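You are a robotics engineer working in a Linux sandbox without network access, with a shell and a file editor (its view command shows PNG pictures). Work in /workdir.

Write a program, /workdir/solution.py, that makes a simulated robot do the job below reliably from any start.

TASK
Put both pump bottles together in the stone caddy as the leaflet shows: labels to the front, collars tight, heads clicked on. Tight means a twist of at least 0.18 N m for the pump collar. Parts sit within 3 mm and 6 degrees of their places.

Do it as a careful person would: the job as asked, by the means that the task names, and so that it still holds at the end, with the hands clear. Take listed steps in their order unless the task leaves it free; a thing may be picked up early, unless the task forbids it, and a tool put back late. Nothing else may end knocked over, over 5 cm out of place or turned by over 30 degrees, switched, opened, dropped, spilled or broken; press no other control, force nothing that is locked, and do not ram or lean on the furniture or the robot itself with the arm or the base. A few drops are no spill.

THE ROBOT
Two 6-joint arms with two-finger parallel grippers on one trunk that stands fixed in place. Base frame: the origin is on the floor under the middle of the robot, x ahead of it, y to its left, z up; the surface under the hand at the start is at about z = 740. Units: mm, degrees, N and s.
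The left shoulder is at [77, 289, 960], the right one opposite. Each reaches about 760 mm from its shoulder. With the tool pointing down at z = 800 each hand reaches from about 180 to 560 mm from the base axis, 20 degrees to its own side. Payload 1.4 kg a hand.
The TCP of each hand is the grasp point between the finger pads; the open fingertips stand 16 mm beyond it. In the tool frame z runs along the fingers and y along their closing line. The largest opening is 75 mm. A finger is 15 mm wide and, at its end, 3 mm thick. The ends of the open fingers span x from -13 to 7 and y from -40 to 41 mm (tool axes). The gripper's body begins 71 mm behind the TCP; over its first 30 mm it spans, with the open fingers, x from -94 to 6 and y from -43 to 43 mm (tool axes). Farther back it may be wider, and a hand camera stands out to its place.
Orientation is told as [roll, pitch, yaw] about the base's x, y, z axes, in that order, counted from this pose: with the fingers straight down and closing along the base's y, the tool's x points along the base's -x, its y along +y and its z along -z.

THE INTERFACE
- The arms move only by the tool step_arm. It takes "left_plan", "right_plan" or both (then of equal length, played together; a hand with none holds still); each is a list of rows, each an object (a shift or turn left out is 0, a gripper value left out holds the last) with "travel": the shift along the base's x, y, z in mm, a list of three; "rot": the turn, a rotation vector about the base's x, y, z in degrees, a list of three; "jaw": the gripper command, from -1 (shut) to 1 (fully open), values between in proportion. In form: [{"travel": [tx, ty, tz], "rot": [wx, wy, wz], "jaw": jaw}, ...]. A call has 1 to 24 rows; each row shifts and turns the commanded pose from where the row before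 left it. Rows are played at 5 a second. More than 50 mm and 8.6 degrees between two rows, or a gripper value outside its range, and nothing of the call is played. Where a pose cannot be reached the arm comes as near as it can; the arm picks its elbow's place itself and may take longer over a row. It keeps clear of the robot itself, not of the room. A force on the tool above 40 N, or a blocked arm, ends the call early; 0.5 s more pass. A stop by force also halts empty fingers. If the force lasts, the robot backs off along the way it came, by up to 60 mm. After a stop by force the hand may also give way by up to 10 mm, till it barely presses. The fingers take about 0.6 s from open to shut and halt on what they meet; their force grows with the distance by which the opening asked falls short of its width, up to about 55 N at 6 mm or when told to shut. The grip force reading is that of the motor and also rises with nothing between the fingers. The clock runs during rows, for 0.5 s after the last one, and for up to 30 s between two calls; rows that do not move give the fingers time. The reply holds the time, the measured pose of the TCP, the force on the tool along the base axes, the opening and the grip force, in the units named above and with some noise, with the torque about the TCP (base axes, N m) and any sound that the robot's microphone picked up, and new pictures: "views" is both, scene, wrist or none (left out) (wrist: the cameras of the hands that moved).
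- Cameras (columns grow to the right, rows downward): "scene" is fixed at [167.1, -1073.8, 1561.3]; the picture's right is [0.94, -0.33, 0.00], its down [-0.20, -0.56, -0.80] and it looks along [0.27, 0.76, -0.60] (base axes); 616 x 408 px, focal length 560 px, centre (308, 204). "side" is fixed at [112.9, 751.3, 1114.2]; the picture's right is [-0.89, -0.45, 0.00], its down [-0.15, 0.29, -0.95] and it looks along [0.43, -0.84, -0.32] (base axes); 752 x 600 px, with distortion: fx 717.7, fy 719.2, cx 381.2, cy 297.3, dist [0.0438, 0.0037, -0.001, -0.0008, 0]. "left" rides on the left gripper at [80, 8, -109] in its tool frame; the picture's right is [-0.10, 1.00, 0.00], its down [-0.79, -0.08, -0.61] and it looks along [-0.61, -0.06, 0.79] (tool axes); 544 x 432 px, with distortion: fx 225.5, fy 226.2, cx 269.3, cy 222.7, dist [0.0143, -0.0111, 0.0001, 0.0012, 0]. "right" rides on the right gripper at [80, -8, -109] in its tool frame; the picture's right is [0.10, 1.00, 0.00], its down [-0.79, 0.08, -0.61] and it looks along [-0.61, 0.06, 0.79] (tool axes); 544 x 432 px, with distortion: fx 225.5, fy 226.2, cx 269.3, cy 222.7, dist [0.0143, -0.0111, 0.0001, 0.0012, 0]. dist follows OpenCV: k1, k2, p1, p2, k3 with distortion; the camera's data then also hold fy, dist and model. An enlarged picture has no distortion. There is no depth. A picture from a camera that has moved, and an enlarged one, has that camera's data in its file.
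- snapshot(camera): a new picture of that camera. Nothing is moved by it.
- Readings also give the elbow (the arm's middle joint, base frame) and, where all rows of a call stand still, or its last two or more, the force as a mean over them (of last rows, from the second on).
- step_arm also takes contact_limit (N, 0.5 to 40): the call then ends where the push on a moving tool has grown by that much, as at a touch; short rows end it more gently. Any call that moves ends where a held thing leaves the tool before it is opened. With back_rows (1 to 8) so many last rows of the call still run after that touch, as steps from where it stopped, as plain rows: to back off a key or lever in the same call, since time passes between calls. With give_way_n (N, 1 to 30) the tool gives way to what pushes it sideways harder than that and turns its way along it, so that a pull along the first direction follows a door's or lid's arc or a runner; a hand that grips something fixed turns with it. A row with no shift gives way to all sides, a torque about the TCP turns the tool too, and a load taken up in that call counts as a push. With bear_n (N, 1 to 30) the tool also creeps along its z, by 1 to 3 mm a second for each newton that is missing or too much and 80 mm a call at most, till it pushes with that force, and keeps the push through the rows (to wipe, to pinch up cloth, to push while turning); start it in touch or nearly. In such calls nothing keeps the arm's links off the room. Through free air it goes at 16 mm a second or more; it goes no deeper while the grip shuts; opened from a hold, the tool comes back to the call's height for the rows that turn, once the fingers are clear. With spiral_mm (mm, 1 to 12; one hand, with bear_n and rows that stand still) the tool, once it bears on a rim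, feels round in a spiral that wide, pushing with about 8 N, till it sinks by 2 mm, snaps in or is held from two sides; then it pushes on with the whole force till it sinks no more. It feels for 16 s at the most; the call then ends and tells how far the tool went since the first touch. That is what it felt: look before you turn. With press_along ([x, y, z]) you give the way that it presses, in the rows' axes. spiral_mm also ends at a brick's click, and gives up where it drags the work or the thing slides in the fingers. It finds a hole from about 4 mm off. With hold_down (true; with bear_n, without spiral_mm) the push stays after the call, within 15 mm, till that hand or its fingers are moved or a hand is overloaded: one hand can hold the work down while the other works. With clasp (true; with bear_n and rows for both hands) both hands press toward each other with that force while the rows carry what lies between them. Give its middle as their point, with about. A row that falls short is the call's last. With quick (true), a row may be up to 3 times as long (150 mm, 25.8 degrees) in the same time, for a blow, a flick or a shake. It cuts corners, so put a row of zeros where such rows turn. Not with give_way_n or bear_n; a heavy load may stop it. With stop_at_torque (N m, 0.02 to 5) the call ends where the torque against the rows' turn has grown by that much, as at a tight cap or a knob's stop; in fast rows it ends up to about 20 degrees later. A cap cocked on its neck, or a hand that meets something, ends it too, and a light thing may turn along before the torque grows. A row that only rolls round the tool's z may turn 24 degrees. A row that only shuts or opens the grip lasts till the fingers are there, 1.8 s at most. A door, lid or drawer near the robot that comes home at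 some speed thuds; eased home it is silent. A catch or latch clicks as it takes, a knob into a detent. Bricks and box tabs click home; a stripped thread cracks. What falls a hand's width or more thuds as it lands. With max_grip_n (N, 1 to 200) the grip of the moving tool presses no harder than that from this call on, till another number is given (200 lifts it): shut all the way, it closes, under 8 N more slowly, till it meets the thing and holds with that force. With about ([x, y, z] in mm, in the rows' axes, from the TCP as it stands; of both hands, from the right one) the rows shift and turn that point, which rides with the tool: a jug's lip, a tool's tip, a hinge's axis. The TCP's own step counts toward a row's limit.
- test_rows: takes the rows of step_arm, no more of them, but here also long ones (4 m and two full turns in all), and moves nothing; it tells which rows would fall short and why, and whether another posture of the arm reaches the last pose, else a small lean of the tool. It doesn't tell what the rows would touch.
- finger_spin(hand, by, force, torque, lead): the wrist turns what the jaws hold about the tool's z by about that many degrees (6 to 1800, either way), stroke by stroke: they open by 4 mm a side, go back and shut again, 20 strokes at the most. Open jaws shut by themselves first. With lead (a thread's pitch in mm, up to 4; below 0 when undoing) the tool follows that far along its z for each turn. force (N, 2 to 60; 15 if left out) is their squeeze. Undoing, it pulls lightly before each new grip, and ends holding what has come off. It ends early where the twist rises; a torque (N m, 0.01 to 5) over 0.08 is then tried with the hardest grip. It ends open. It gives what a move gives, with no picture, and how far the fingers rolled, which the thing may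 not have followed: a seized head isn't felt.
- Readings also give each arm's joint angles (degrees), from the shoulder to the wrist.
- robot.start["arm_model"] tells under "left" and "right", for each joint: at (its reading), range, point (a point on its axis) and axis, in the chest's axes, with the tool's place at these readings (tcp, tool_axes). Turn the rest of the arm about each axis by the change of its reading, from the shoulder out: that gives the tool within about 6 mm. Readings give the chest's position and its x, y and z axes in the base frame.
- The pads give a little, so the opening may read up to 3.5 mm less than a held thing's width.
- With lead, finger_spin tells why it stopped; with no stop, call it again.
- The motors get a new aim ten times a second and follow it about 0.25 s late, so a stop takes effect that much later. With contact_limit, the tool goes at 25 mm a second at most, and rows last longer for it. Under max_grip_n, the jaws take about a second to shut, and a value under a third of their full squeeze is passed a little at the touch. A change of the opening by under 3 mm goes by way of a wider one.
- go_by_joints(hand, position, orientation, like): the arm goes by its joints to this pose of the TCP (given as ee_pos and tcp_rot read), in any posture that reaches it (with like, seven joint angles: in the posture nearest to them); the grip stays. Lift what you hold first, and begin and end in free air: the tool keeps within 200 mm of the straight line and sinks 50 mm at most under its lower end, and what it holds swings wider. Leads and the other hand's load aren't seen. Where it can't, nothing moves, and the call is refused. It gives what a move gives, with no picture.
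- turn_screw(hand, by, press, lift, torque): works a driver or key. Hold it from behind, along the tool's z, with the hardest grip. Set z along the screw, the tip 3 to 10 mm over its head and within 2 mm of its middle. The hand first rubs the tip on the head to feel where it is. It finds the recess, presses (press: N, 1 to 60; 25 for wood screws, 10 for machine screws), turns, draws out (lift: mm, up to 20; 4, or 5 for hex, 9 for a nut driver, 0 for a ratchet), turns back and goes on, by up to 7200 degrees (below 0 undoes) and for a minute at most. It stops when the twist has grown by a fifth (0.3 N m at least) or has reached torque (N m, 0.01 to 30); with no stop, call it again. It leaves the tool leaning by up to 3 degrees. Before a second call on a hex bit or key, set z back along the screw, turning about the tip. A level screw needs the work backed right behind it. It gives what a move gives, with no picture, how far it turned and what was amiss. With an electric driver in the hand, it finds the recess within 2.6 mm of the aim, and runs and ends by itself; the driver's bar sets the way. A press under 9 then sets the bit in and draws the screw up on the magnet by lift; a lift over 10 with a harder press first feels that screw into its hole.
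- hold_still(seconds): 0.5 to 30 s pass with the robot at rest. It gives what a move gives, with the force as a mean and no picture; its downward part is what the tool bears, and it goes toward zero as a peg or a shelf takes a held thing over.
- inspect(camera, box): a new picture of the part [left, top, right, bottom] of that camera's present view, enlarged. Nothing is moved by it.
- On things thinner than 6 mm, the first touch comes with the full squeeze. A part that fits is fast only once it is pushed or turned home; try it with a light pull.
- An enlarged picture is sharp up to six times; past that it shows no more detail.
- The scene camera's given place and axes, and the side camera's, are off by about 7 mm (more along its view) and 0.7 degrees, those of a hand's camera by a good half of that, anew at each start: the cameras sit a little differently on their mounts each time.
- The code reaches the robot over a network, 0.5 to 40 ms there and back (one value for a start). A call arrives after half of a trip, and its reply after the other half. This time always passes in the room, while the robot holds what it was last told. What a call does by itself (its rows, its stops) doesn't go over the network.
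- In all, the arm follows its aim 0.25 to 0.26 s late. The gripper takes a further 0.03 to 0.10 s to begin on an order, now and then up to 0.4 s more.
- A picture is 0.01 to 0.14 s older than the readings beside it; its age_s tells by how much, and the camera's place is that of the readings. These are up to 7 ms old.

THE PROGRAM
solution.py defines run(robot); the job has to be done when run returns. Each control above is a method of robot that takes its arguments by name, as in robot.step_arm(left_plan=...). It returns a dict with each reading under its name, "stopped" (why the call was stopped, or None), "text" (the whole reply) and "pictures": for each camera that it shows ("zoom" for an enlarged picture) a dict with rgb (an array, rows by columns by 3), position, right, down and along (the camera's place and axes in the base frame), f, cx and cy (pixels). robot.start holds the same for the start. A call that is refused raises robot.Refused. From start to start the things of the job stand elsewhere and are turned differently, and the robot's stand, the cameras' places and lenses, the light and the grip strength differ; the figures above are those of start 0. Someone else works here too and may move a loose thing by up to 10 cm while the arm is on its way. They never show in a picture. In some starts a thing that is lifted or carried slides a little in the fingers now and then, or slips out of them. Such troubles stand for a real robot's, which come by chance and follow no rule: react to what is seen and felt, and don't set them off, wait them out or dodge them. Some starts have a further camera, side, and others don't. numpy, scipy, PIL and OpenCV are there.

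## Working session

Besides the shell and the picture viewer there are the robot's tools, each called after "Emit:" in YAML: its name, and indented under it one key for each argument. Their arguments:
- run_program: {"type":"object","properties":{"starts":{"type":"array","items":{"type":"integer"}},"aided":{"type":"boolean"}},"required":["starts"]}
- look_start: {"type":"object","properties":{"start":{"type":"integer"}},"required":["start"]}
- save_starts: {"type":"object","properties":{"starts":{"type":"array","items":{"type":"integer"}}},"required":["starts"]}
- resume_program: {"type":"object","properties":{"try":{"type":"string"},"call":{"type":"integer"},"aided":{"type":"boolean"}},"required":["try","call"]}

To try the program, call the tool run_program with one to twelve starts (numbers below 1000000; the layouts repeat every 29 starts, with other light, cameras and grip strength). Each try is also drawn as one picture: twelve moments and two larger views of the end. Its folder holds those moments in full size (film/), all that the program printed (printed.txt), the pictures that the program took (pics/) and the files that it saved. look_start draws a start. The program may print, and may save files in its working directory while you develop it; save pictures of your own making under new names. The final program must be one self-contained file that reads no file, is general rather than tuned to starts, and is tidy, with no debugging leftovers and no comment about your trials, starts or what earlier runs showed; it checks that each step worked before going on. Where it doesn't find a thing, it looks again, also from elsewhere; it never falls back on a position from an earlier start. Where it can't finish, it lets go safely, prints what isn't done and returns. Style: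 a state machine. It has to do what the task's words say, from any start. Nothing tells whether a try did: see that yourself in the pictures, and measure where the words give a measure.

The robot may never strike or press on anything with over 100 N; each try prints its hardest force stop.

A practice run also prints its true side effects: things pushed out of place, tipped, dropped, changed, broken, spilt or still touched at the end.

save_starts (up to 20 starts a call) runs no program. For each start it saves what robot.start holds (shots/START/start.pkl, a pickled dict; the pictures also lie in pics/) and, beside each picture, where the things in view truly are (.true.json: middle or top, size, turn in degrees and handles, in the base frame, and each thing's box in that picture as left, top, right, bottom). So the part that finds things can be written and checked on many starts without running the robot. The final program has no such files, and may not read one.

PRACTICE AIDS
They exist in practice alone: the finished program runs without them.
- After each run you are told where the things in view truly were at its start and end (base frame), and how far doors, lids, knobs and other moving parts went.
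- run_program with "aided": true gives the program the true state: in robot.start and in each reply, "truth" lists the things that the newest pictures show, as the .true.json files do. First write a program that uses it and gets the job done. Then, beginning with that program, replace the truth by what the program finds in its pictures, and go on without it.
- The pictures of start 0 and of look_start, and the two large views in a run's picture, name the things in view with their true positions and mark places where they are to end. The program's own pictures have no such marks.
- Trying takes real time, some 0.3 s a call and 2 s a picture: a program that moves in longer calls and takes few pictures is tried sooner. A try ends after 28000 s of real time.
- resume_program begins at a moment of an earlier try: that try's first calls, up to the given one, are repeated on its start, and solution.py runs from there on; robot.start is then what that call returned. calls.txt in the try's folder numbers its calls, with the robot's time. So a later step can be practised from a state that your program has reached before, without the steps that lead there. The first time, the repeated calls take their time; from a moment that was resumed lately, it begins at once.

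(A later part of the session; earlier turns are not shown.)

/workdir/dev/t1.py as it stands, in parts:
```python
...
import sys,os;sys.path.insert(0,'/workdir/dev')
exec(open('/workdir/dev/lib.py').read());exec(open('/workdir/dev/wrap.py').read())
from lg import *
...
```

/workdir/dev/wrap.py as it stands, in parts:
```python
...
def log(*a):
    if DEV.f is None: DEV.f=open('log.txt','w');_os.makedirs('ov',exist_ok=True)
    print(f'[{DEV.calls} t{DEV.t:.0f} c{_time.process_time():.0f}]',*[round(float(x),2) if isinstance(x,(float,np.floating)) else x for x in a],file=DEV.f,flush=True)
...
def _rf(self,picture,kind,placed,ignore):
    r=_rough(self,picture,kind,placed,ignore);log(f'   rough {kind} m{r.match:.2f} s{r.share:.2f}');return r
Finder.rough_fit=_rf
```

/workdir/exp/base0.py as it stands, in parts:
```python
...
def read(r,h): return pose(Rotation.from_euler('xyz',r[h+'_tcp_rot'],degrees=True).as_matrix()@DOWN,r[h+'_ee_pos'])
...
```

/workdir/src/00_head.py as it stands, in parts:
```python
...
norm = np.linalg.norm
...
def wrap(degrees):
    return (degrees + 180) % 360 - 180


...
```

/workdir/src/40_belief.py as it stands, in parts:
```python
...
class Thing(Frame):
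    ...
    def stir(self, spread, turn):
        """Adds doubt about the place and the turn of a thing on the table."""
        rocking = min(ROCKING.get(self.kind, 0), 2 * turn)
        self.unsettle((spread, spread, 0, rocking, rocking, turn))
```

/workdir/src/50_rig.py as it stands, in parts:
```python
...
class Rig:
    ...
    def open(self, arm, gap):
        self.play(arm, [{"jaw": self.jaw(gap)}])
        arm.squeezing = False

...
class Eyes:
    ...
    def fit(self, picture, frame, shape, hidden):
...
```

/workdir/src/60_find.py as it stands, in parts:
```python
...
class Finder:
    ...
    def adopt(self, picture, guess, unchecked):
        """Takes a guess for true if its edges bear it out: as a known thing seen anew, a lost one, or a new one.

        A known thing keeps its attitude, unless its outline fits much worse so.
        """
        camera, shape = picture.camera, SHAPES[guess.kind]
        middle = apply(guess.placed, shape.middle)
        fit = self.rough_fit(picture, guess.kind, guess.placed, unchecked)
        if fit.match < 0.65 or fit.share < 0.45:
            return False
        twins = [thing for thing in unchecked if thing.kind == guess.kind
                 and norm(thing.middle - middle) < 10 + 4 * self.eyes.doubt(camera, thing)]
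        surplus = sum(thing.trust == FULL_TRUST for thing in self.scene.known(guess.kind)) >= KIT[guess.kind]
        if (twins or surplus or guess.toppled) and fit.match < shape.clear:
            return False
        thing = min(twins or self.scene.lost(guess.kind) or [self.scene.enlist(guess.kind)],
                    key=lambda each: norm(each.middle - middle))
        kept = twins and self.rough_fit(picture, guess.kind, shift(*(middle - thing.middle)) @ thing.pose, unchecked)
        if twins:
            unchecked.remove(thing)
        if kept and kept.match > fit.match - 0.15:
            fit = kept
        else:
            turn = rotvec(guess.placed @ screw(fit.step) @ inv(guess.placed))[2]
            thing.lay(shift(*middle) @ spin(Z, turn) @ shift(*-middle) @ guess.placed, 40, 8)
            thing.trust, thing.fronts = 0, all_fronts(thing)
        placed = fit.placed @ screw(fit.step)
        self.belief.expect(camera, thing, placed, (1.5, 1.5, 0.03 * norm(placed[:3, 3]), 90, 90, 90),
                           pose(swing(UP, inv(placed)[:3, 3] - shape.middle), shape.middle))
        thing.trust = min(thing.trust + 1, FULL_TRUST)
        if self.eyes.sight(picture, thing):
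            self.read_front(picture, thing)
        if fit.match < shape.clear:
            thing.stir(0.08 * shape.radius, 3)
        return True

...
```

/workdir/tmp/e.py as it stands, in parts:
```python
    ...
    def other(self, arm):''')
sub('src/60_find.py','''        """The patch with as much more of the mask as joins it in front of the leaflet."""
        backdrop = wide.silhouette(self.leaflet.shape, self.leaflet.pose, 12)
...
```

Emit:
run_program:
  starts: [6012,6023,6024,6025,6026,6027,6028,6029,6030,6031,6032,6033]
  aided: true

```text
start 6012: the program ran to its end; ended at 47 s after 64 calls; force stops 0; side effects: none; picture: runs/056_start6012/film.png
truly, at the start (base frame, mm): stone caddy middle [514.0, -137.0, 756.0], turned -94.0 degrees; hand wash bottle middle [650.0, 68.0, 794.0], turned -49.0 degrees; pump barrel middle [505.0, -426.0, 752.0], turned -121.0 degrees; pump spring middle [363.0, -125.0, 753.0], turned 5.0 degrees; pump piston middle [628.0, -188.0, 764.0], turned -141.0 degrees; dish soap bottle middle [555.0, 156.0, 794.0], turned -70.0 degrees; pump barrel middle [369.0, -391.0, 751.0], turned 18.0 degrees; pump spring middle [599.0, -109.0, 753.0], turned -177.0 degrees; pump piston middle [412.0, -158.0, 764.0], turned -42.0 degrees; pump collar middle [401.0, 7.0, 755.0], turned -54.0 degrees; pump head middle [474.0, 189.0, 752.0], turned -157.0 degrees; pump collar middle [440.0, 105.0, 755.0], turned -50.0 degrees; pump head middle [579.0, 287.0, 752.0], turned -84.0 degrees
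truly, at the end (base frame, mm): stone caddy middle [514.0, -137.0, 756.0], turned -94.0 degrees; hand wash bottle middle [650.0, 68.0, 794.0], turned -49.0 degrees; pump barrel middle [505.0, -426.0, 752.0], turned -121.0 degrees; pump spring middle [363.0, -125.0, 753.0], turned 5.0 degrees; pump piston middle [628.0, -188.0, 764.0], turned -141.0 degrees; dish soap bottle middle [555.0, 156.0, 794.0], turned -70.0 degrees; pump barrel middle [369.0, -391.0, 751.0], turned 18.0 degrees; pump spring middle [599.0, -109.0, 753.0], turned -177.0 degrees; pump piston middle [412.0, -158.0, 764.0], turned -42.0 degrees; pump collar middle [401.0, 7.0, 755.0], turned -54.0 degrees; pump head middle [474.0, 189.0, 752.0], turned -157.0 degrees; pump collar middle [440.0, 105.0, 755.0], turned -50.0 degrees; pump head middle [579.0, 287.0, 752.0], turned -84.0 degrees; pump stand middle [622.0, -365.0, 778.0], turned -90.0 degrees
SURVEY calls 64 missing {} extra {} ['green t3 off 2 yaw -21'] first amber 0.3

start 6023: the program ran to its end; ended at 48 s after 78 calls; force stops 0; side effects: none; picture: runs/056_start6023/film.png
truly, at the start (base frame, mm): stone caddy middle [417.0, -187.0, 756.0], turned -1.0 degrees; hand wash bottle middle [676.0, 36.0, 794.0], turned -84.0 degrees; pump barrel middle [493.0, 34.0, 752.0], turned 35.0 degrees; pump spring middle [531.0, -104.0, 753.0], turned 158.0 degrees; pump piston middle [645.0, -285.0, 764.0], turned 91.0 degrees; dish soap bottle middle [595.0, 112.0, 794.0], turned -93.0 degrees; pump barrel middle [615.0, -163.0, 752.0], turned 62.0 degrees; pump spring middle [395.0, -6.0, 753.0], turned -121.0 degrees; pump piston middle [314.0, -272.0, 764.0], turned -79.0 degrees; pump collar middle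 [338.0, 31.0, 755.0], turned -72.0 degrees; pump head middle [506.0, 137.0, 752.0], turned -20.0 degrees; pump collar middle [338.0, 101.0, 755.0], turned -76.0 degrees; pump head middle [443.0, 278.0, 752.0], turned -124.0 degrees; pump stand middle [572.0, -365.0, 778.0], turned -90.0 degrees
truly, at the end (base frame, mm): stone caddy middle [417.0, -187.0, 756.0], turned -1.0 degrees; hand wash bottle middle [676.0, 36.0, 794.0], turned -84.0 degrees; pump barrel middle [493.0, 34.0, 752.0], turned 35.0 degrees; pump spring middle [531.0, -104.0, 753.0], turned 158.0 degrees; pump piston middle [645.0, -285.0, 764.0], turned 91.0 degrees; dish soap bottle middle [595.0, 112.0, 794.0], turned -93.0 degrees; pump barrel middle [615.0, -163.0, 752.0], turned 62.0 degrees; pump spring middle [395.0, -6.0, 753.0], turned -121.0 degrees; pump piston middle [314.0, -272.0, 764.0], turned -79.0 degrees; pump collar middle [338.0, 31.0, 755.0], turned -72.0 degrees; pump head middle [506.0, 137.0, 752.0], turned -20.0 degrees; pump collar middle [338.0, 101.0, 755.0], turned -76.0 degrees; pump head middle [443.0, 278.0, 752.0], turned -124.0 degrees; pump stand middle [572.0, -365.0, 778.0], turned -90.0 degrees
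SURVEY calls 78 missing {} extra {} [] first green 1.6

start 6024: the program ran to its end; ended at 41 s after 59 calls; force stops 0; side effects: none; picture: runs/056_start6024/film.png
truly, at the start (base frame, mm): stone caddy middle [440.0, -98.0, 756.0], turned -13.0 degrees; hand wash bottle middle [483.0, 143.0, 794.0], turned -23.0 degrees; pump barrel middle [667.0, -86.0, 752.0], turned -140.0 degrees; pump spring middle [384.0, -246.0, 753.0], turned -135.0 degrees; pump piston middle [443.0, -248.0, 764.0], turned -131.0 degrees; dish soap bottle middle [589.0, 122.0, 794.0], turned -133.0 degrees; pump barrel middle [408.0, -379.0, 752.0], turned -167.0 degrees; pump spring middle [338.0, -256.0, 753.0], turned -129.0 degrees; pump piston middle [686.0, -215.0, 764.0], turned -64.0 degrees; pump collar middle [321.0, 45.0, 755.0], turned -75.0 degrees; pump head middle [475.0, 220.0, 752.0], turned -73.0 degrees; pump collar middle [360.0, 167.0, 755.0], turned -92.0 degrees; pump head middle [357.0, 297.0, 752.0], turned -94.0 degrees; pump stand middle [572.0, -315.0, 778.0], turned -90.0 degrees
truly, at the end (base frame, mm): stone caddy middle [440.0, -98.0, 756.0], turned -13.0 degrees; hand wash bottle middle [483.0, 143.0, 794.0], turned -23.0 degrees; pump barrel middle [667.0, -86.0, 752.0], turned -140.0 degrees; pump spring middle [384.0, -246.0, 753.0], turned -135.0 degrees; pump piston middle [443.0, -248.0, 764.0], turned -131.0 degrees; dish soap bottle middle [589.0, 122.0, 794.0], turned -133.0 degrees; pump barrel middle [408.0, -379.0, 752.0], turned -167.0 degrees; pump spring middle [338.0, -256.0, 753.0], turned -129.0 degrees; pump piston middle [686.0, -215.0, 764.0], turned -64.0 degrees; pump collar middle [321.0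, 45.0, 755.0], turned -75.0 degrees; pump head middle [475.0, 220.0, 752.0], turned -73.0 degrees; pump collar middle [360.0, 167.0, 755.0], turned -92.0 degrees; pump head middle [357.0, 297.0, 752.0], turned -94.0 degrees; pump stand middle [572.0, -315.0, 778.0], turned -90.0 degrees
SURVEY calls 59 missing {} extra {} [] first green 1.5

start 6025: the program ran to its end; ended at 45 s after 63 calls; force stops 0; side effects: none; picture: runs/056_start6025/film.png
truly, at the start (base frame, mm): stone caddy middle [440.0, -28.0, 756.0], turned -74.0 degrees; hand wash bottle middle [471.0, 157.0, 794.0], turned -108.0 degrees; pump barrel middle [403.0, -241.0, 752.0], turned 7.0 degrees; pump spring middle [412.0, -351.0, 753.0], turned -4.0 degrees; pump piston middle [377.0, -458.0, 764.0], turned 43.0 degrees; dish soap bottle middle [498.0, 265.0, 794.0], turned -109.0 degrees; pump barrel middle [293.0, -46.0, 752.0], turned 36.0 degrees; pump spring middle [342.0, -385.0, 753.0], turned 158.0 degrees; pump piston middle [448.0, -225.0, 764.0], turned 168.0 degrees; pump collar middle [370.0, 165.0, 755.0], turned -102.0 degrees; pump head middle [298.0, 257.0, 752.0], turned -100.0 degrees; pump collar middle [306.0, 196.0, 755.0], turned 87.0 degrees; pump head middle [414.0, 284.0, 752.0], turned 24.0 degrees; pump stand middle [522.0, -265.0, 778.0], turned -90.0 degrees
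truly, at the end (base frame, mm): stone caddy middle [440.0, -28.0, 756.0], turned -74.0 degrees; hand wash bottle middle [471.0, 157.0, 794.0], turned -108.0 degrees; pump barrel middle [403.0, -241.0, 752.0], turned 7.0 degrees; pump spring middle [412.0, -351.0, 753.0], turned -4.0 degrees; pump piston middle [377.0, -458.0, 764.0], turned 43.0 degrees; dish soap bottle middle [498.0, 265.0, 794.0], turned -109.0 degrees; pump barrel middle [293.0, -46.0, 752.0], turned 36.0 degrees; pump spring middle [342.0, -385.0, 753.0], turned 158.0 degrees; pump piston middle [448.0, -225.0, 764.0], turned 168.0 degrees; pump collar middle [370.0, 165.0, 755.0], turned -102.0 degrees; pump head middle [298.0, 257.0, 752.0], turned -100.0 degrees; pump collar middle [306.0, 196.0, 755.0], turned 87.0 degrees; pump head middle [414.0, 284.0, 752.0], turned 24.0 degrees; pump stand middle [522.0, -265.0, 778.0], turned -90.0 degrees
SURVEY calls 63 missing {} extra {} [] first green 0.1

start 6026: the program ran to its end; ended at 44 s after 65 calls; force stops 0; side effects: none; picture: runs/056_start6026/film.png
truly, at the start (base frame, mm): stone caddy middle [542.0, 5.0, 756.0], turned -81.0 degrees; hand wash bottle middle [631.0, 173.0, 794.0], turned -62.0 degrees; pump barrel middle [355.0, -136.0, 753.0], turned -99.0 degrees; pump spring middle [405.0, 119.0, 753.0], turned -109.0 degrees; pump piston middle [474.0, -417.0, 764.0], turned -36.0 degrees; dish soap bottle middle [734.0, 226.0, 794.0], turned -65.0 degrees; pump barrel middle [409.0, -24.0, 752.0], turned -60.0 degrees; pump spring middle [436.0, 73.0, 753.0], turned -49.0 degrees; pump piston middle [476.0, -238.0, 764.0], turned -27.0 degrees; pump collar middle [516.0, 199.0, 755.0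], turned -47.0 degrees; pump head middle [585.0, 305.0, 752.0], turned -70.0 degrees; pump collar middle [412.0, 216.0, 755.0], turned -72.0 degrees; pump head middle [451.0, 395.0, 752.0], turned 89.0 degrees; pump stand middle [622.0, -215.0, 778.0], turned -90.0 degrees
truly, at the end (base frame, mm): stone caddy middle [542.0, 5.0, 756.0], turned -81.0 degrees; hand wash bottle middle [631.0, 173.0, 794.0], turned -62.0 degrees; pump barrel middle [355.0, -136.0, 753.0], turned -99.0 degrees; pump spring middle [405.0, 119.0, 753.0], turned -109.0 degrees; pump piston middle [474.0, -417.0, 764.0], turned -36.0 degrees; dish soap bottle middle [734.0, 226.0, 794.0], turned -65.0 degrees; pump barrel middle [409.0, -24.0, 752.0], turned -60.0 degrees; pump spring middle [436.0, 73.0, 753.0], turned -49.0 degrees; pump piston middle [476.0, -238.0, 764.0], turned -27.0 degrees; pump collar middle [516.0, 199.0, 755.0], turned -47.0 degrees; pump head middle [585.0, 305.0, 752.0], turned -70.0 degrees; pump collar middle [412.0, 216.0, 755.0], turned -72.0 degrees; pump head middle [451.0, 395.0, 752.0], turned 89.0 degrees; pump stand middle [622.0, -215.0, 778.0], turned -90.0 degrees
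SURVEY calls 65 missing {} extra {} [] first green 0.6

start 6027: the program ran to its end; ended at 46 s after 66 calls; force stops 0; side effects: none; picture: runs/056_start6027/film.png
truly, at the start (base frame, mm): stone caddy middle [532.0, -30.0, 756.0], turned -56.0 degrees; hand wash bottle middle [514.0, 158.0, 794.0], turned -58.0 degrees; pump barrel middle [598.0, -528.0, 752.0], turned 97.0 degrees; pump spring middle [366.0, -384.0, 753.0], turned 71.0 degrees; pump piston middle [386.0, -87.0, 764.0], turned 9.0 degrees; dish soap bottle middle [692.0, 248.0, 794.0], turned -93.0 degrees; pump barrel middle [695.0, -82.0, 752.0], turned -157.0 degrees; pump spring middle [486.0, -364.0, 753.0], turned 96.0 degrees; pump piston middle [540.0, -425.0, 764.0], turned -172.0 degrees; pump collar middle [365.0, 23.0, 755.0], turned -93.0 degrees; pump head middle [462.0, 280.0, 752.0], turned -134.0 degrees; pump collar middle [372.0, 87.0, 755.0], turned -23.0 degrees; pump head middle [379.0, 304.0, 752.0], turned -57.0 degrees; pump stand middle [622.0, -265.0, 778.0], turned -90.0 degrees
truly, at the end (base frame, mm): stone caddy middle [532.0, -30.0, 756.0], turned -56.0 degrees; hand wash bottle middle [514.0, 158.0, 794.0], turned -58.0 degrees; pump barrel middle [598.0, -528.0, 752.0], turned 97.0 degrees; pump spring middle [366.0, -384.0, 753.0], turned 71.0 degrees; pump piston middle [386.0, -87.0, 764.0], turned 9.0 degrees; dish soap bottle middle [692.0, 248.0, 794.0], turned -93.0 degrees; pump barrel middle [695.0, -82.0, 752.0], turned -157.0 degrees; pump spring middle [486.0, -364.0, 753.0], turned 96.0 degrees; pump piston middle [540.0, -425.0, 764.0], turned -172.0 degrees; pump collar middle [365.0, 23.0, 755.0],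 turned -93.0 degrees; pump head middle [462.0, 280.0, 752.0], turned -134.0 degrees; pump collar middle [372.0, 87.0, 755.0], turned -23.0 degrees; pump head middle [379.0, 304.0, 752.0], turned -57.0 degrees; pump stand middle [622.0, -265.0, 778.0], turned -90.0 degrees
SURVEY calls 66 missing {} extra {} [] first barrel 11.3

start 6028: the program ran to its end; ended at 42 s after 59 calls; force stops 0; side effects: none; picture: runs/056_start6028/film.png
truly, at the start (base frame, mm): stone caddy middle [528.0, -166.0, 756.0], turned 42.0 degrees; hand wash bottle middle [651.0, 52.0, 794.0], turned 73.0 degrees; pump barrel middle [324.0, -343.0, 752.0], turned 6.0 degrees; pump spring middle [404.0, -20.0, 753.0], turned 127.0 degrees; pump piston middle [389.0, -137.0, 764.0], turned -44.0 degrees; dish soap bottle middle [476.0, 32.0, 794.0], turned -77.0 degrees; pump barrel middle [409.0, -442.0, 752.0], turned -25.0 degrees; pump spring middle [652.0, -342.0, 753.0], turned -26.0 degrees; pump piston middle [388.0, -304.0, 764.0], turned -83.0 degrees; pump collar middle [346.0, -4.0, 755.0], turned -66.0 degrees; pump head middle [360.0, 178.0, 752.0], turned -80.0 degrees; pump collar middle [322.0, 75.0, 755.0], turned -103.0 degrees; pump head middle [469.0, 271.0, 752.0], turned -108.0 degrees; pump stand middle [572.0, -365.0, 778.0], turned -90.0 degrees
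truly, at the end (base frame, mm): stone caddy middle [528.0, -166.0, 756.0], turned 42.0 degrees; hand wash bottle middle [651.0, 52.0, 794.0], turned 73.0 degrees; pump barrel middle [324.0, -343.0, 752.0], turned 6.0 degrees; pump spring middle [404.0, -20.0, 753.0], turned 127.0 degrees; pump piston middle [389.0, -137.0, 764.0], turned -44.0 degrees; dish soap bottle middle [476.0, 32.0, 794.0], turned -77.0 degrees; pump barrel middle [409.0, -442.0, 752.0], turned -25.0 degrees; pump spring middle [652.0, -342.0, 753.0], turned -26.0 degrees; pump piston middle [388.0, -304.0, 764.0], turned -83.0 degrees; pump collar middle [346.0, -4.0, 755.0], turned -66.0 degrees; pump head middle [360.0, 178.0, 752.0], turned -80.0 degrees; pump collar middle [322.0, 75.0, 755.0], turned -103.0 degrees; pump head middle [469.0, 271.0, 752.0], turned -108.0 degrees; pump stand middle [572.0, -365.0, 778.0], turned -90.0 degrees
SURVEY calls 59 missing {} extra {} [] first spring 6.9

start 6029: the program ran to its end; ended at 49 s after 66 calls; force stops 0; side effects: none; picture: runs/056_start6029/film.png
truly, at the start (base frame, mm): stone caddy middle [462.0, 7.0, 756.0], turned -80.0 degrees; hand wash bottle middle [608.0, 123.0, 794.0], turned -111.0 degrees; pump barrel middle [389.0, -190.0, 752.0], turned -138.0 degrees; pump spring middle [462.0, -244.0, 753.0], turned 149.0 degrees; pump piston middle [507.0, -158.0, 764.0], turned -43.0 degrees; dish soap bottle middle [527.0, 344.0, 794.0], turned -124.0 degrees; pump barrel middle [576.0, -74.0, 752.0], turned 178.0 degrees; pump spring middle [654.0, -293.0, 753.0], turned -133.0 degrees; pump piston middle [518.0, -366.0, 764.0], turned -76.0 degrees; pump collar middle [336.0, 132.0,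 755.0], turned -121.0 degrees; pump head middle [372.0, 344.0, 752.0], turned -90.0 degrees; pump collar middle [383.0, 226.0, 755.0], turned -116.0 degrees; pump head middle [497.0, 435.0, 752.0], turned -63.0 degrees; pump stand middle [572.0, -215.0, 778.0], turned -90.0 degrees
truly, at the end (base frame, mm): stone caddy middle [462.0, 7.0, 756.0], turned -80.0 degrees; hand wash bottle middle [608.0, 123.0, 794.0], turned -111.0 degrees; pump barrel middle [389.0, -190.0, 752.0], turned -138.0 degrees; pump spring middle [462.0, -244.0, 753.0], turned 149.0 degrees; pump piston middle [507.0, -158.0, 764.0], turned -43.0 degrees; dish soap bottle middle [527.0, 344.0, 794.0], turned -124.0 degrees; pump barrel middle [576.0, -74.0, 752.0], turned 178.0 degrees; pump spring middle [654.0, -293.0, 753.0], turned -133.0 degrees; pump piston middle [518.0, -366.0, 764.0], turned -76.0 degrees; pump collar middle [336.0, 132.0, 755.0], turned -121.0 degrees; pump head middle [372.0, 344.0, 752.0], turned -90.0 degrees; pump collar middle [383.0, 226.0, 755.0], turned -116.0 degrees; pump head middle [497.0, 435.0, 752.0], turned -63.0 degrees; pump stand middle [572.0, -215.0, 778.0], turned -90.0 degrees
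SURVEY calls 66 missing {} extra {} [] first green 0.1

start 6030: the program ran to its end; ended at 48 s after 65 calls; force stops 0; side effects: none; picture: runs/056_start6030/film.png
truly, at the start (base frame, mm): stone caddy middle [468.0, -22.0, 756.0], turned 90.0 degrees; hand wash bottle middle [591.0, 236.0, 794.0], turned -80.0 degrees; pump barrel middle [674.0, -185.0, 752.0], turned 134.0 degrees; pump spring middle [459.0, -156.0, 753.0], turned -171.0 degrees; pump piston middle [572.0, 19.0, 764.0], turned 31.0 degrees; dish soap bottle middle [701.0, 224.0, 794.0], turned -90.0 degrees; pump barrel middle [509.0, -451.0, 752.0], turned -118.0 degrees; pump spring middle [326.0, -303.0, 753.0], turned 80.0 degrees; pump piston middle [653.0, -311.0, 764.0], turned 162.0 degrees; pump collar middle [477.0, 189.0, 755.0], turned -112.0 degrees; pump head middle [390.0, 295.0, 752.0], turned -80.0 degrees; pump collar middle [361.0, 151.0, 755.0], turned -75.0 degrees; pump head middle [421.0, 424.0, 752.0], turned 3.0 degrees; pump stand middle [572.0, -215.0, 778.0], turned -90.0 degrees
truly, at the end (base frame, mm): stone caddy middle [468.0, -22.0, 756.0], turned 90.0 degrees; hand wash bottle middle [591.0, 236.0, 794.0], turned -80.0 degrees; pump barrel middle [674.0, -185.0, 752.0], turned 134.0 degrees; pump spring middle [459.0, -156.0, 753.0], turned -171.0 degrees; pump piston middle [572.0, 19.0, 764.0], turned 31.0 degrees; dish soap bottle middle [701.0, 224.0, 794.0], turned -90.0 degrees; pump barrel middle [509.0, -451.0, 752.0], turned -118.0 degrees; pump spring middle [326.0, -303.0, 753.0], turned 80.0 degrees; pump piston middle [653.0, -311.0, 764.0], turned 162.0 degrees; pump collar middle [477.0, 189.0, 755.0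], turned -112.0 degrees; pump head middle [390.0, 295.0, 752.0], turned -80.0 degrees; pump collar middle [361.0, 151.0, 755.0], turned -75.0 degrees; pump head middle [421.0, 424.0, 752.0], turned 3.0 degrees; pump stand middle [572.0, -215.0, 778.0], turned -90.0 degrees
SURVEY calls 65 missing {} extra {} [] first stand 10.9

start 6031: the program ran to its end; ended at 46 s after 64 calls; force stops 0; side effects: none; picture: runs/056_start6031/film.png
truly, at the start (base frame, mm): stone caddy middle [510.0, -114.0, 756.0], turned -76.0 degrees; hand wash bottle middle [594.0, 79.0, 794.0], turned -79.0 degrees; pump barrel middle [331.0, -572.0, 752.0], turned 2.0 degrees; pump spring middle [347.0, -86.0, 753.0], turned -77.0 degrees; pump piston middle [616.0, -215.0, 764.0], turned 11.0 degrees; dish soap bottle middle [529.0, 167.0, 794.0], turned -108.0 degrees; pump barrel middle [346.0, -222.0, 752.0], turned 156.0 degrees; pump spring middle [399.0, -381.0, 753.0], turned -9.0 degrees; pump piston middle [762.0, -388.0, 764.0], turned -152.0 degrees; pump collar middle [319.0, -8.0, 755.0], turned -88.0 degrees; pump head middle [426.0, 143.0, 752.0], turned -118.0 degrees; pump collar middle [328.0, 94.0, 755.0], turned 61.0 degrees; pump head middle [401.0, 268.0, 752.0], turned -63.0 degrees; pump stand middle [572.0, -365.0, 778.0], turned -90.0 degrees
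truly, at the end (base frame, mm): stone caddy middle [510.0, -114.0, 756.0], turned -76.0 degrees; hand wash bottle middle [594.0, 79.0, 794.0], turned -79.0 degrees; pump barrel middle [331.0, -572.0, 752.0], turned 2.0 degrees; pump spring middle [347.0, -86.0, 753.0], turned -77.0 degrees; pump piston middle [616.0, -215.0, 764.0], turned 11.0 degrees; dish soap bottle middle [529.0, 167.0, 794.0], turned -108.0 degrees; pump barrel middle [346.0, -222.0, 752.0], turned 156.0 degrees; pump spring middle [399.0, -381.0, 753.0], turned -9.0 degrees; pump piston middle [762.0, -388.0, 764.0], turned -152.0 degrees; pump collar middle [319.0, -8.0, 755.0], turned -88.0 degrees; pump head middle [426.0, 143.0, 752.0], turned -118.0 degrees; pump collar middle [328.0, 94.0, 755.0], turned 61.0 degrees; pump head middle [401.0, 268.0, 752.0], turned -63.0 degrees; pump stand middle [572.0, -365.0, 778.0], turned -90.0 degrees
SURVEY calls 64 missing {} extra {} [] first stand 11.5

start 6032: the program ran to its end; ended at 45 s after 62 calls; force stops 0; side effects: none; picture: runs/056_start6032/film.png
truly, at the start (base frame, mm): stone caddy middle [503.0, -45.0, 756.0], turned -111.0 degrees; hand wash bottle middle [620.0, 161.0, 794.0], turned -94.0 degrees; pump barrel middle [330.0, -395.0, 751.0], turned -19.0 degrees; pump spring middle [547.0, -380.0, 753.0], turned 36.0 degrees; pump piston middle [497.0, -222.0, 764.0], turned 51.0 degrees; dish soap bottle middle [575.0, 246.0, 794.0], turned -108.0 degrees; pump barrel middle [344.0, -174.0, 752.0], turned 158.0 degrees; pump spring middle [696.0, -201.0, 753.0], turned -99.0 degrees; pump piston middle [694.0, -71.0, 764.0], turned 157.0 degrees; pump collar middle [323.0, 46.0, 755.0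], turned -71.0 degrees; pump head middle [487.0, 177.0, 752.0], turned 162.0 degrees; pump collar middle [380.0, 134.0, 755.0], turned -58.0 degrees; pump head middle [388.0, 331.0, 752.0], turned -85.0 degrees; pump stand middle [572.0, -265.0, 778.0], turned -90.0 degrees
truly, at the end (base frame, mm): stone caddy middle [503.0, -45.0, 756.0], turned -111.0 degrees; hand wash bottle middle [620.0, 161.0, 794.0], turned -94.0 degrees; pump barrel middle [330.0, -395.0, 751.0], turned -19.0 degrees; pump spring middle [547.0, -380.0, 753.0], turned 36.0 degrees; pump piston middle [497.0, -222.0, 764.0], turned 51.0 degrees; dish soap bottle middle [575.0, 246.0, 794.0], turned -108.0 degrees; pump barrel middle [344.0, -174.0, 752.0], turned 158.0 degrees; pump spring middle [696.0, -201.0, 753.0], turned -99.0 degrees; pump piston middle [694.0, -71.0, 764.0], turned 157.0 degrees; pump collar middle [323.0, 46.0, 755.0], turned -71.0 degrees; pump head middle [487.0, 177.0, 752.0], turned 162.0 degrees; pump collar middle [380.0, 134.0, 755.0], turned -58.0 degrees; pump head middle [388.0, 331.0, 752.0], turned -85.0 degrees; pump stand middle [572.0, -265.0, 778.0], turned -90.0 degrees
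SURVEY calls 62 missing {} extra {} [] first amber 0.1

start 6033: the program ran to its end; ended at 48 s after 69 calls; force stops 0; side effects: none; picture: runs/056_start6033/film.png
truly, at the start (base frame, mm): stone caddy middle [570.0, -203.0, 756.0], turned -25.0 degrees; hand wash bottle middle [532.0, 21.0, 794.0], turned -113.0 degrees; pump barrel middle [714.0, -546.0, 752.0], turned 27.0 degrees; pump spring middle [499.0, -538.0, 753.0], turned 172.0 degrees; pump piston middle [401.0, -444.0, 764.0], turned -16.0 degrees; dish soap bottle middle [558.0, 150.0, 794.0], turned -90.0 degrees; pump barrel middle [394.0, -223.0, 752.0], turned -24.0 degrees; pump spring middle [397.0, -572.0, 753.0], turned -63.0 degrees; pump piston middle [567.0, -642.0, 764.0], turned 4.0 degrees; pump collar middle [416.0, -25.0, 755.0], turned -73.0 degrees; pump head middle [453.0, 141.0, 752.0], turned -102.0 degrees; pump collar middle [454.0, 72.0, 755.0], turned -74.0 degrees; pump head middle [562.0, 219.0, 752.0], turned -74.0 degrees
truly, at the end (base frame, mm): stone caddy middle [570.0, -203.0, 756.0], turned -25.0 degrees; hand wash bottle middle [532.0, 21.0, 794.0], turned -113.0 degrees; pump barrel middle [714.0, -546.0, 752.0], turned 27.0 degrees; pump spring middle [499.0, -538.0, 753.0], turned 172.0 degrees; pump piston middle [401.0, -444.0, 764.0], turned -16.0 degrees; dish soap bottle middle [558.0, 150.0, 794.0], turned -90.0 degrees; pump barrel middle [394.0, -223.0, 752.0], turned -24.0 degrees; pump spring middle [397.0, -572.0, 753.0], turned -63.0 degrees; pump piston middle [567.0, -642.0, 764.0], turned 4.0 degrees; pump collar middle [416.0, -25.0, 755.0], turned -73.0 degrees; pump head middle [453.0, 141.0, 752.0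], turned -102.0 degrees; pump collar middle [454.0, 72.0, 755.0], turned -74.0 degrees; pump head middle [562.0, 219.0, 752.0], turned -74.0 degrees
SURVEY calls 69 missing {} extra {} [] first stand 15.7
```

```bash
cd /workdir; grep -n "green" runs/056_start6012/log.txt | cut -c1-160; cat runs/056_*/log.txt | grep rough | awk '{print $5,$6}' | head -0; python - <<'EOF'
import glob,re
for f in sorted(glob.glob('runs/056_*/log.txt')):
    L=open(f).read().split('\n')
    for a,b in zip(L,L[1:]):
        if 'rough' in a and 'rough' in b and a.split('rough')[1].split()[0]==b.split('rough')[1].split()[0]:
            print(f[9:18],a.split('rough')[1],b.split('rough')[1])
EOF
```

```text
59:[22 t3 c16]   blob side green [624. 253.] 1702 [('green', 6322, 0)]
60:[22 t3 c16]    rough green m0.74 s1.00
61:[22 t3 c16]   fit 19 side green m0.77 s1.00 x0 step [ 2.  -1.5 -0.4  0.1  0.1  1.8] scale 3.4
62:[22 t3 c16]        green at [555.4 163.7 794. ] tilt 0.0 yaw 84.9 TRUE d=[ 0.4  7.7 -0. ] tilt 0 yaw -70.0
85:[30 t24 c20]   blob left green [658. 128.] 844 [('green', 7057, 0)]
86:[30 t24 c20]    rough green m0.93 s1.00
87:[30 t24 c20]    rough green m0.92 s1.00
88:[30 t24 c20]   fit 25 left green m0.38 s1.00 x4 step [ 5.8  4.4 -3.9 -0.3 -2.3  5.1] scale 2.4
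124:[49 t34 c28]   fit 38 left green m0.46 s1.00 x10 step [ 1.8 -4.6  2.2 -0.6 -0.3  7.6] scale 2.9
152:[63 t46 c36]   fit 47 right green m0.66 s1.00 x2 step [ 3.8  1.2 -1.7 -0.2 -0.1  3.6] scale 2.5
153:[63 t46 c36]        green at [554.3 160.  794. ] tilt 0.1 yaw -91.6 TRUE d=[-0.7  4.  -0. ] tilt 0 yaw -70.0
162:[64 t46 c40] SURVEY calls 64 missing {} extra {} ['green t3 off 2 yaw -21'] first amber 0.3
start6012  caddy m0.95 s1.00  caddy m0.95 s1.00
start6012  green m0.93 s1.00  green m0.92 s1.00
start6012  barrel m0.82 s1.00  barrel m0.80 s1.00
start6012  stand m1.00 s1.00  stand m1.00 s1.00
start6012  caddy m0.98 s1.00  caddy m0.92 s1.00
start6012  head m0.98 s0.92  head m0.98 s0.89
start6023  caddy m0.99 s1.00  caddy m0.99 s1.00
start6023  stand m1.00 s1.00  stand m1.00 s1.00
start6023  stand m1.00 s1.00  stand m1.00 s1.00
start6023  caddy m0.95 s1.00  caddy m0.95 s1.00
start6023  head m0.92 s1.00  head m0.93 s1.00
start6024  caddy m1.00 s1.00  caddy m1.00 s1.00
start6024  caddy m1.00 s0.68  caddy m0.91 s0.64
start6024  caddy m0.92 s1.00  caddy m1.00 s1.00
start6024  head m0.98 s0.68  head m0.98 s0.68
start6025  amber m0.97 s1.00  amber m0.97 s1.00
start6025  spring m0.85 s1.00  spring m0.82 s1.00
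start6025  caddy m0.91 s0.93  caddy m0.92 s0.91
start6025  caddy m0.89 s1.00  caddy m0.89 s1.00
start6026  stand m0.82 s1.00  stand m0.82 s1.00
start6026  barrel m0.97 s1.00  barrel m0.97 s1.00
start6026  caddy m0.96 s0.84  caddy m0.95 s0.82
start6026  caddy m1.00 s0.76  caddy m1.00 s0.75
start6026  barrel m0.98 s0.54  barrel m0.97 s0.54
start6027  stand m1.00 s1.00  stand m1.00 s1.00
start6027  caddy m0.93 s0.80  caddy m0.93 s0.79
start6027  caddy m1.00 s1.00  caddy m0.99 s1.00
start6028  caddy m0.97 s1.00  caddy m0.97 s1.00
start6028  stand m1.00 s0.95  stand m1.00 s0.95
start6028  green m0.92 s1.00  green m0.92 s1.00
start6028  barrel m0.85 s0.68  barrel m0.87 s0.67
start6028  caddy m0.96 s1.00  caddy m1.00 s1.00
start6028  head m0.94 s1.00  head m0.94 s1.00
start6029  stand m0.99 s1.00  stand m0.99 s1.00
start6029  caddy m0.89 s0.89  caddy m0.93 s0.87
start6029  caddy m1.00 s0.90  caddy m1.00 s0.90
start6030  caddy m0.94 s1.00  caddy m0.94 s1.00
start6030  caddy m0.97 s0.91  caddy m0.97 s0.91
start6030  caddy m1.00 s0.89  caddy m1.00 s0.89
start6031  stand m1.00 s1.00  stand m1.00 s1.00
start6031  caddy m0.86 s0.69  caddy m0.97 s0.61
start6031  stand m1.00 s1.00  stand m1.00 s1.00
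start6031  stand m1.00 s1.00  stand m1.00 s1.00
start6031  head m1.00 s1.00  head m1.00 s1.00
start6032  stand m1.00 s1.00  stand m1.00 s1.00
start6032  caddy m0.99 s0.82  caddy m1.00 s0.85
start6032  spring m0.76 s1.00  spring m0.75 s1.00
start6032  caddy m1.00 s1.00  caddy m1.00 s1.00
start6032  green m0.82 s1.00  green m0.82 s1.00
start6033  caddy m1.00 s1.00  caddy m1.00 s1.00
start6033  stand m0.99 s0.69  stand m0.99 s0.69
start6033  stand m1.00 s1.00  stand m1.00 s1.00
start6033  stand m1.00 s1.00  stand m1.00 s1.00
```

```bash
cd /workdir && cat > tmp/s.py <<'EOF'
from dev.sub import *
sub('src/60_find.py',
'''        A known thing keeps its attitude, unless its outline fits much worse so.
''','''        A known thing keeps its attitude if its outline fits about so.
''',
'''        if kept and kept.match > fit.match - 0.15:
''','''        if kept and kept.match > fit.match - 0.15 and norm(kept.step[3:]) < 14:
''',
'''            thing.stir(0.08 * shape.radius, 3)
''','''            thing.stir(0.08 * shape.radius, 7)
''')
sub('dev/wrap.py',"s{r.share:.2f}');return r","s{r.share:.2f} r{norm(r.step[3:]):.0f}');return r")
EOF
python -m tmp.s; grep -n "ROCKING =" -A2 src/*.py; dev/B; python dev/lint.py | tail -1
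```

```text
src/10_shapes.py:203:ROCKING = {"barrel": 3.0}  # the degrees by which a thing's tilt may differ from that of its rest
src/10_shapes.py-204-
src/10_shapes.py-205-
2882 lines
lines 2767 >120: 0 >130: 0 max 120
```

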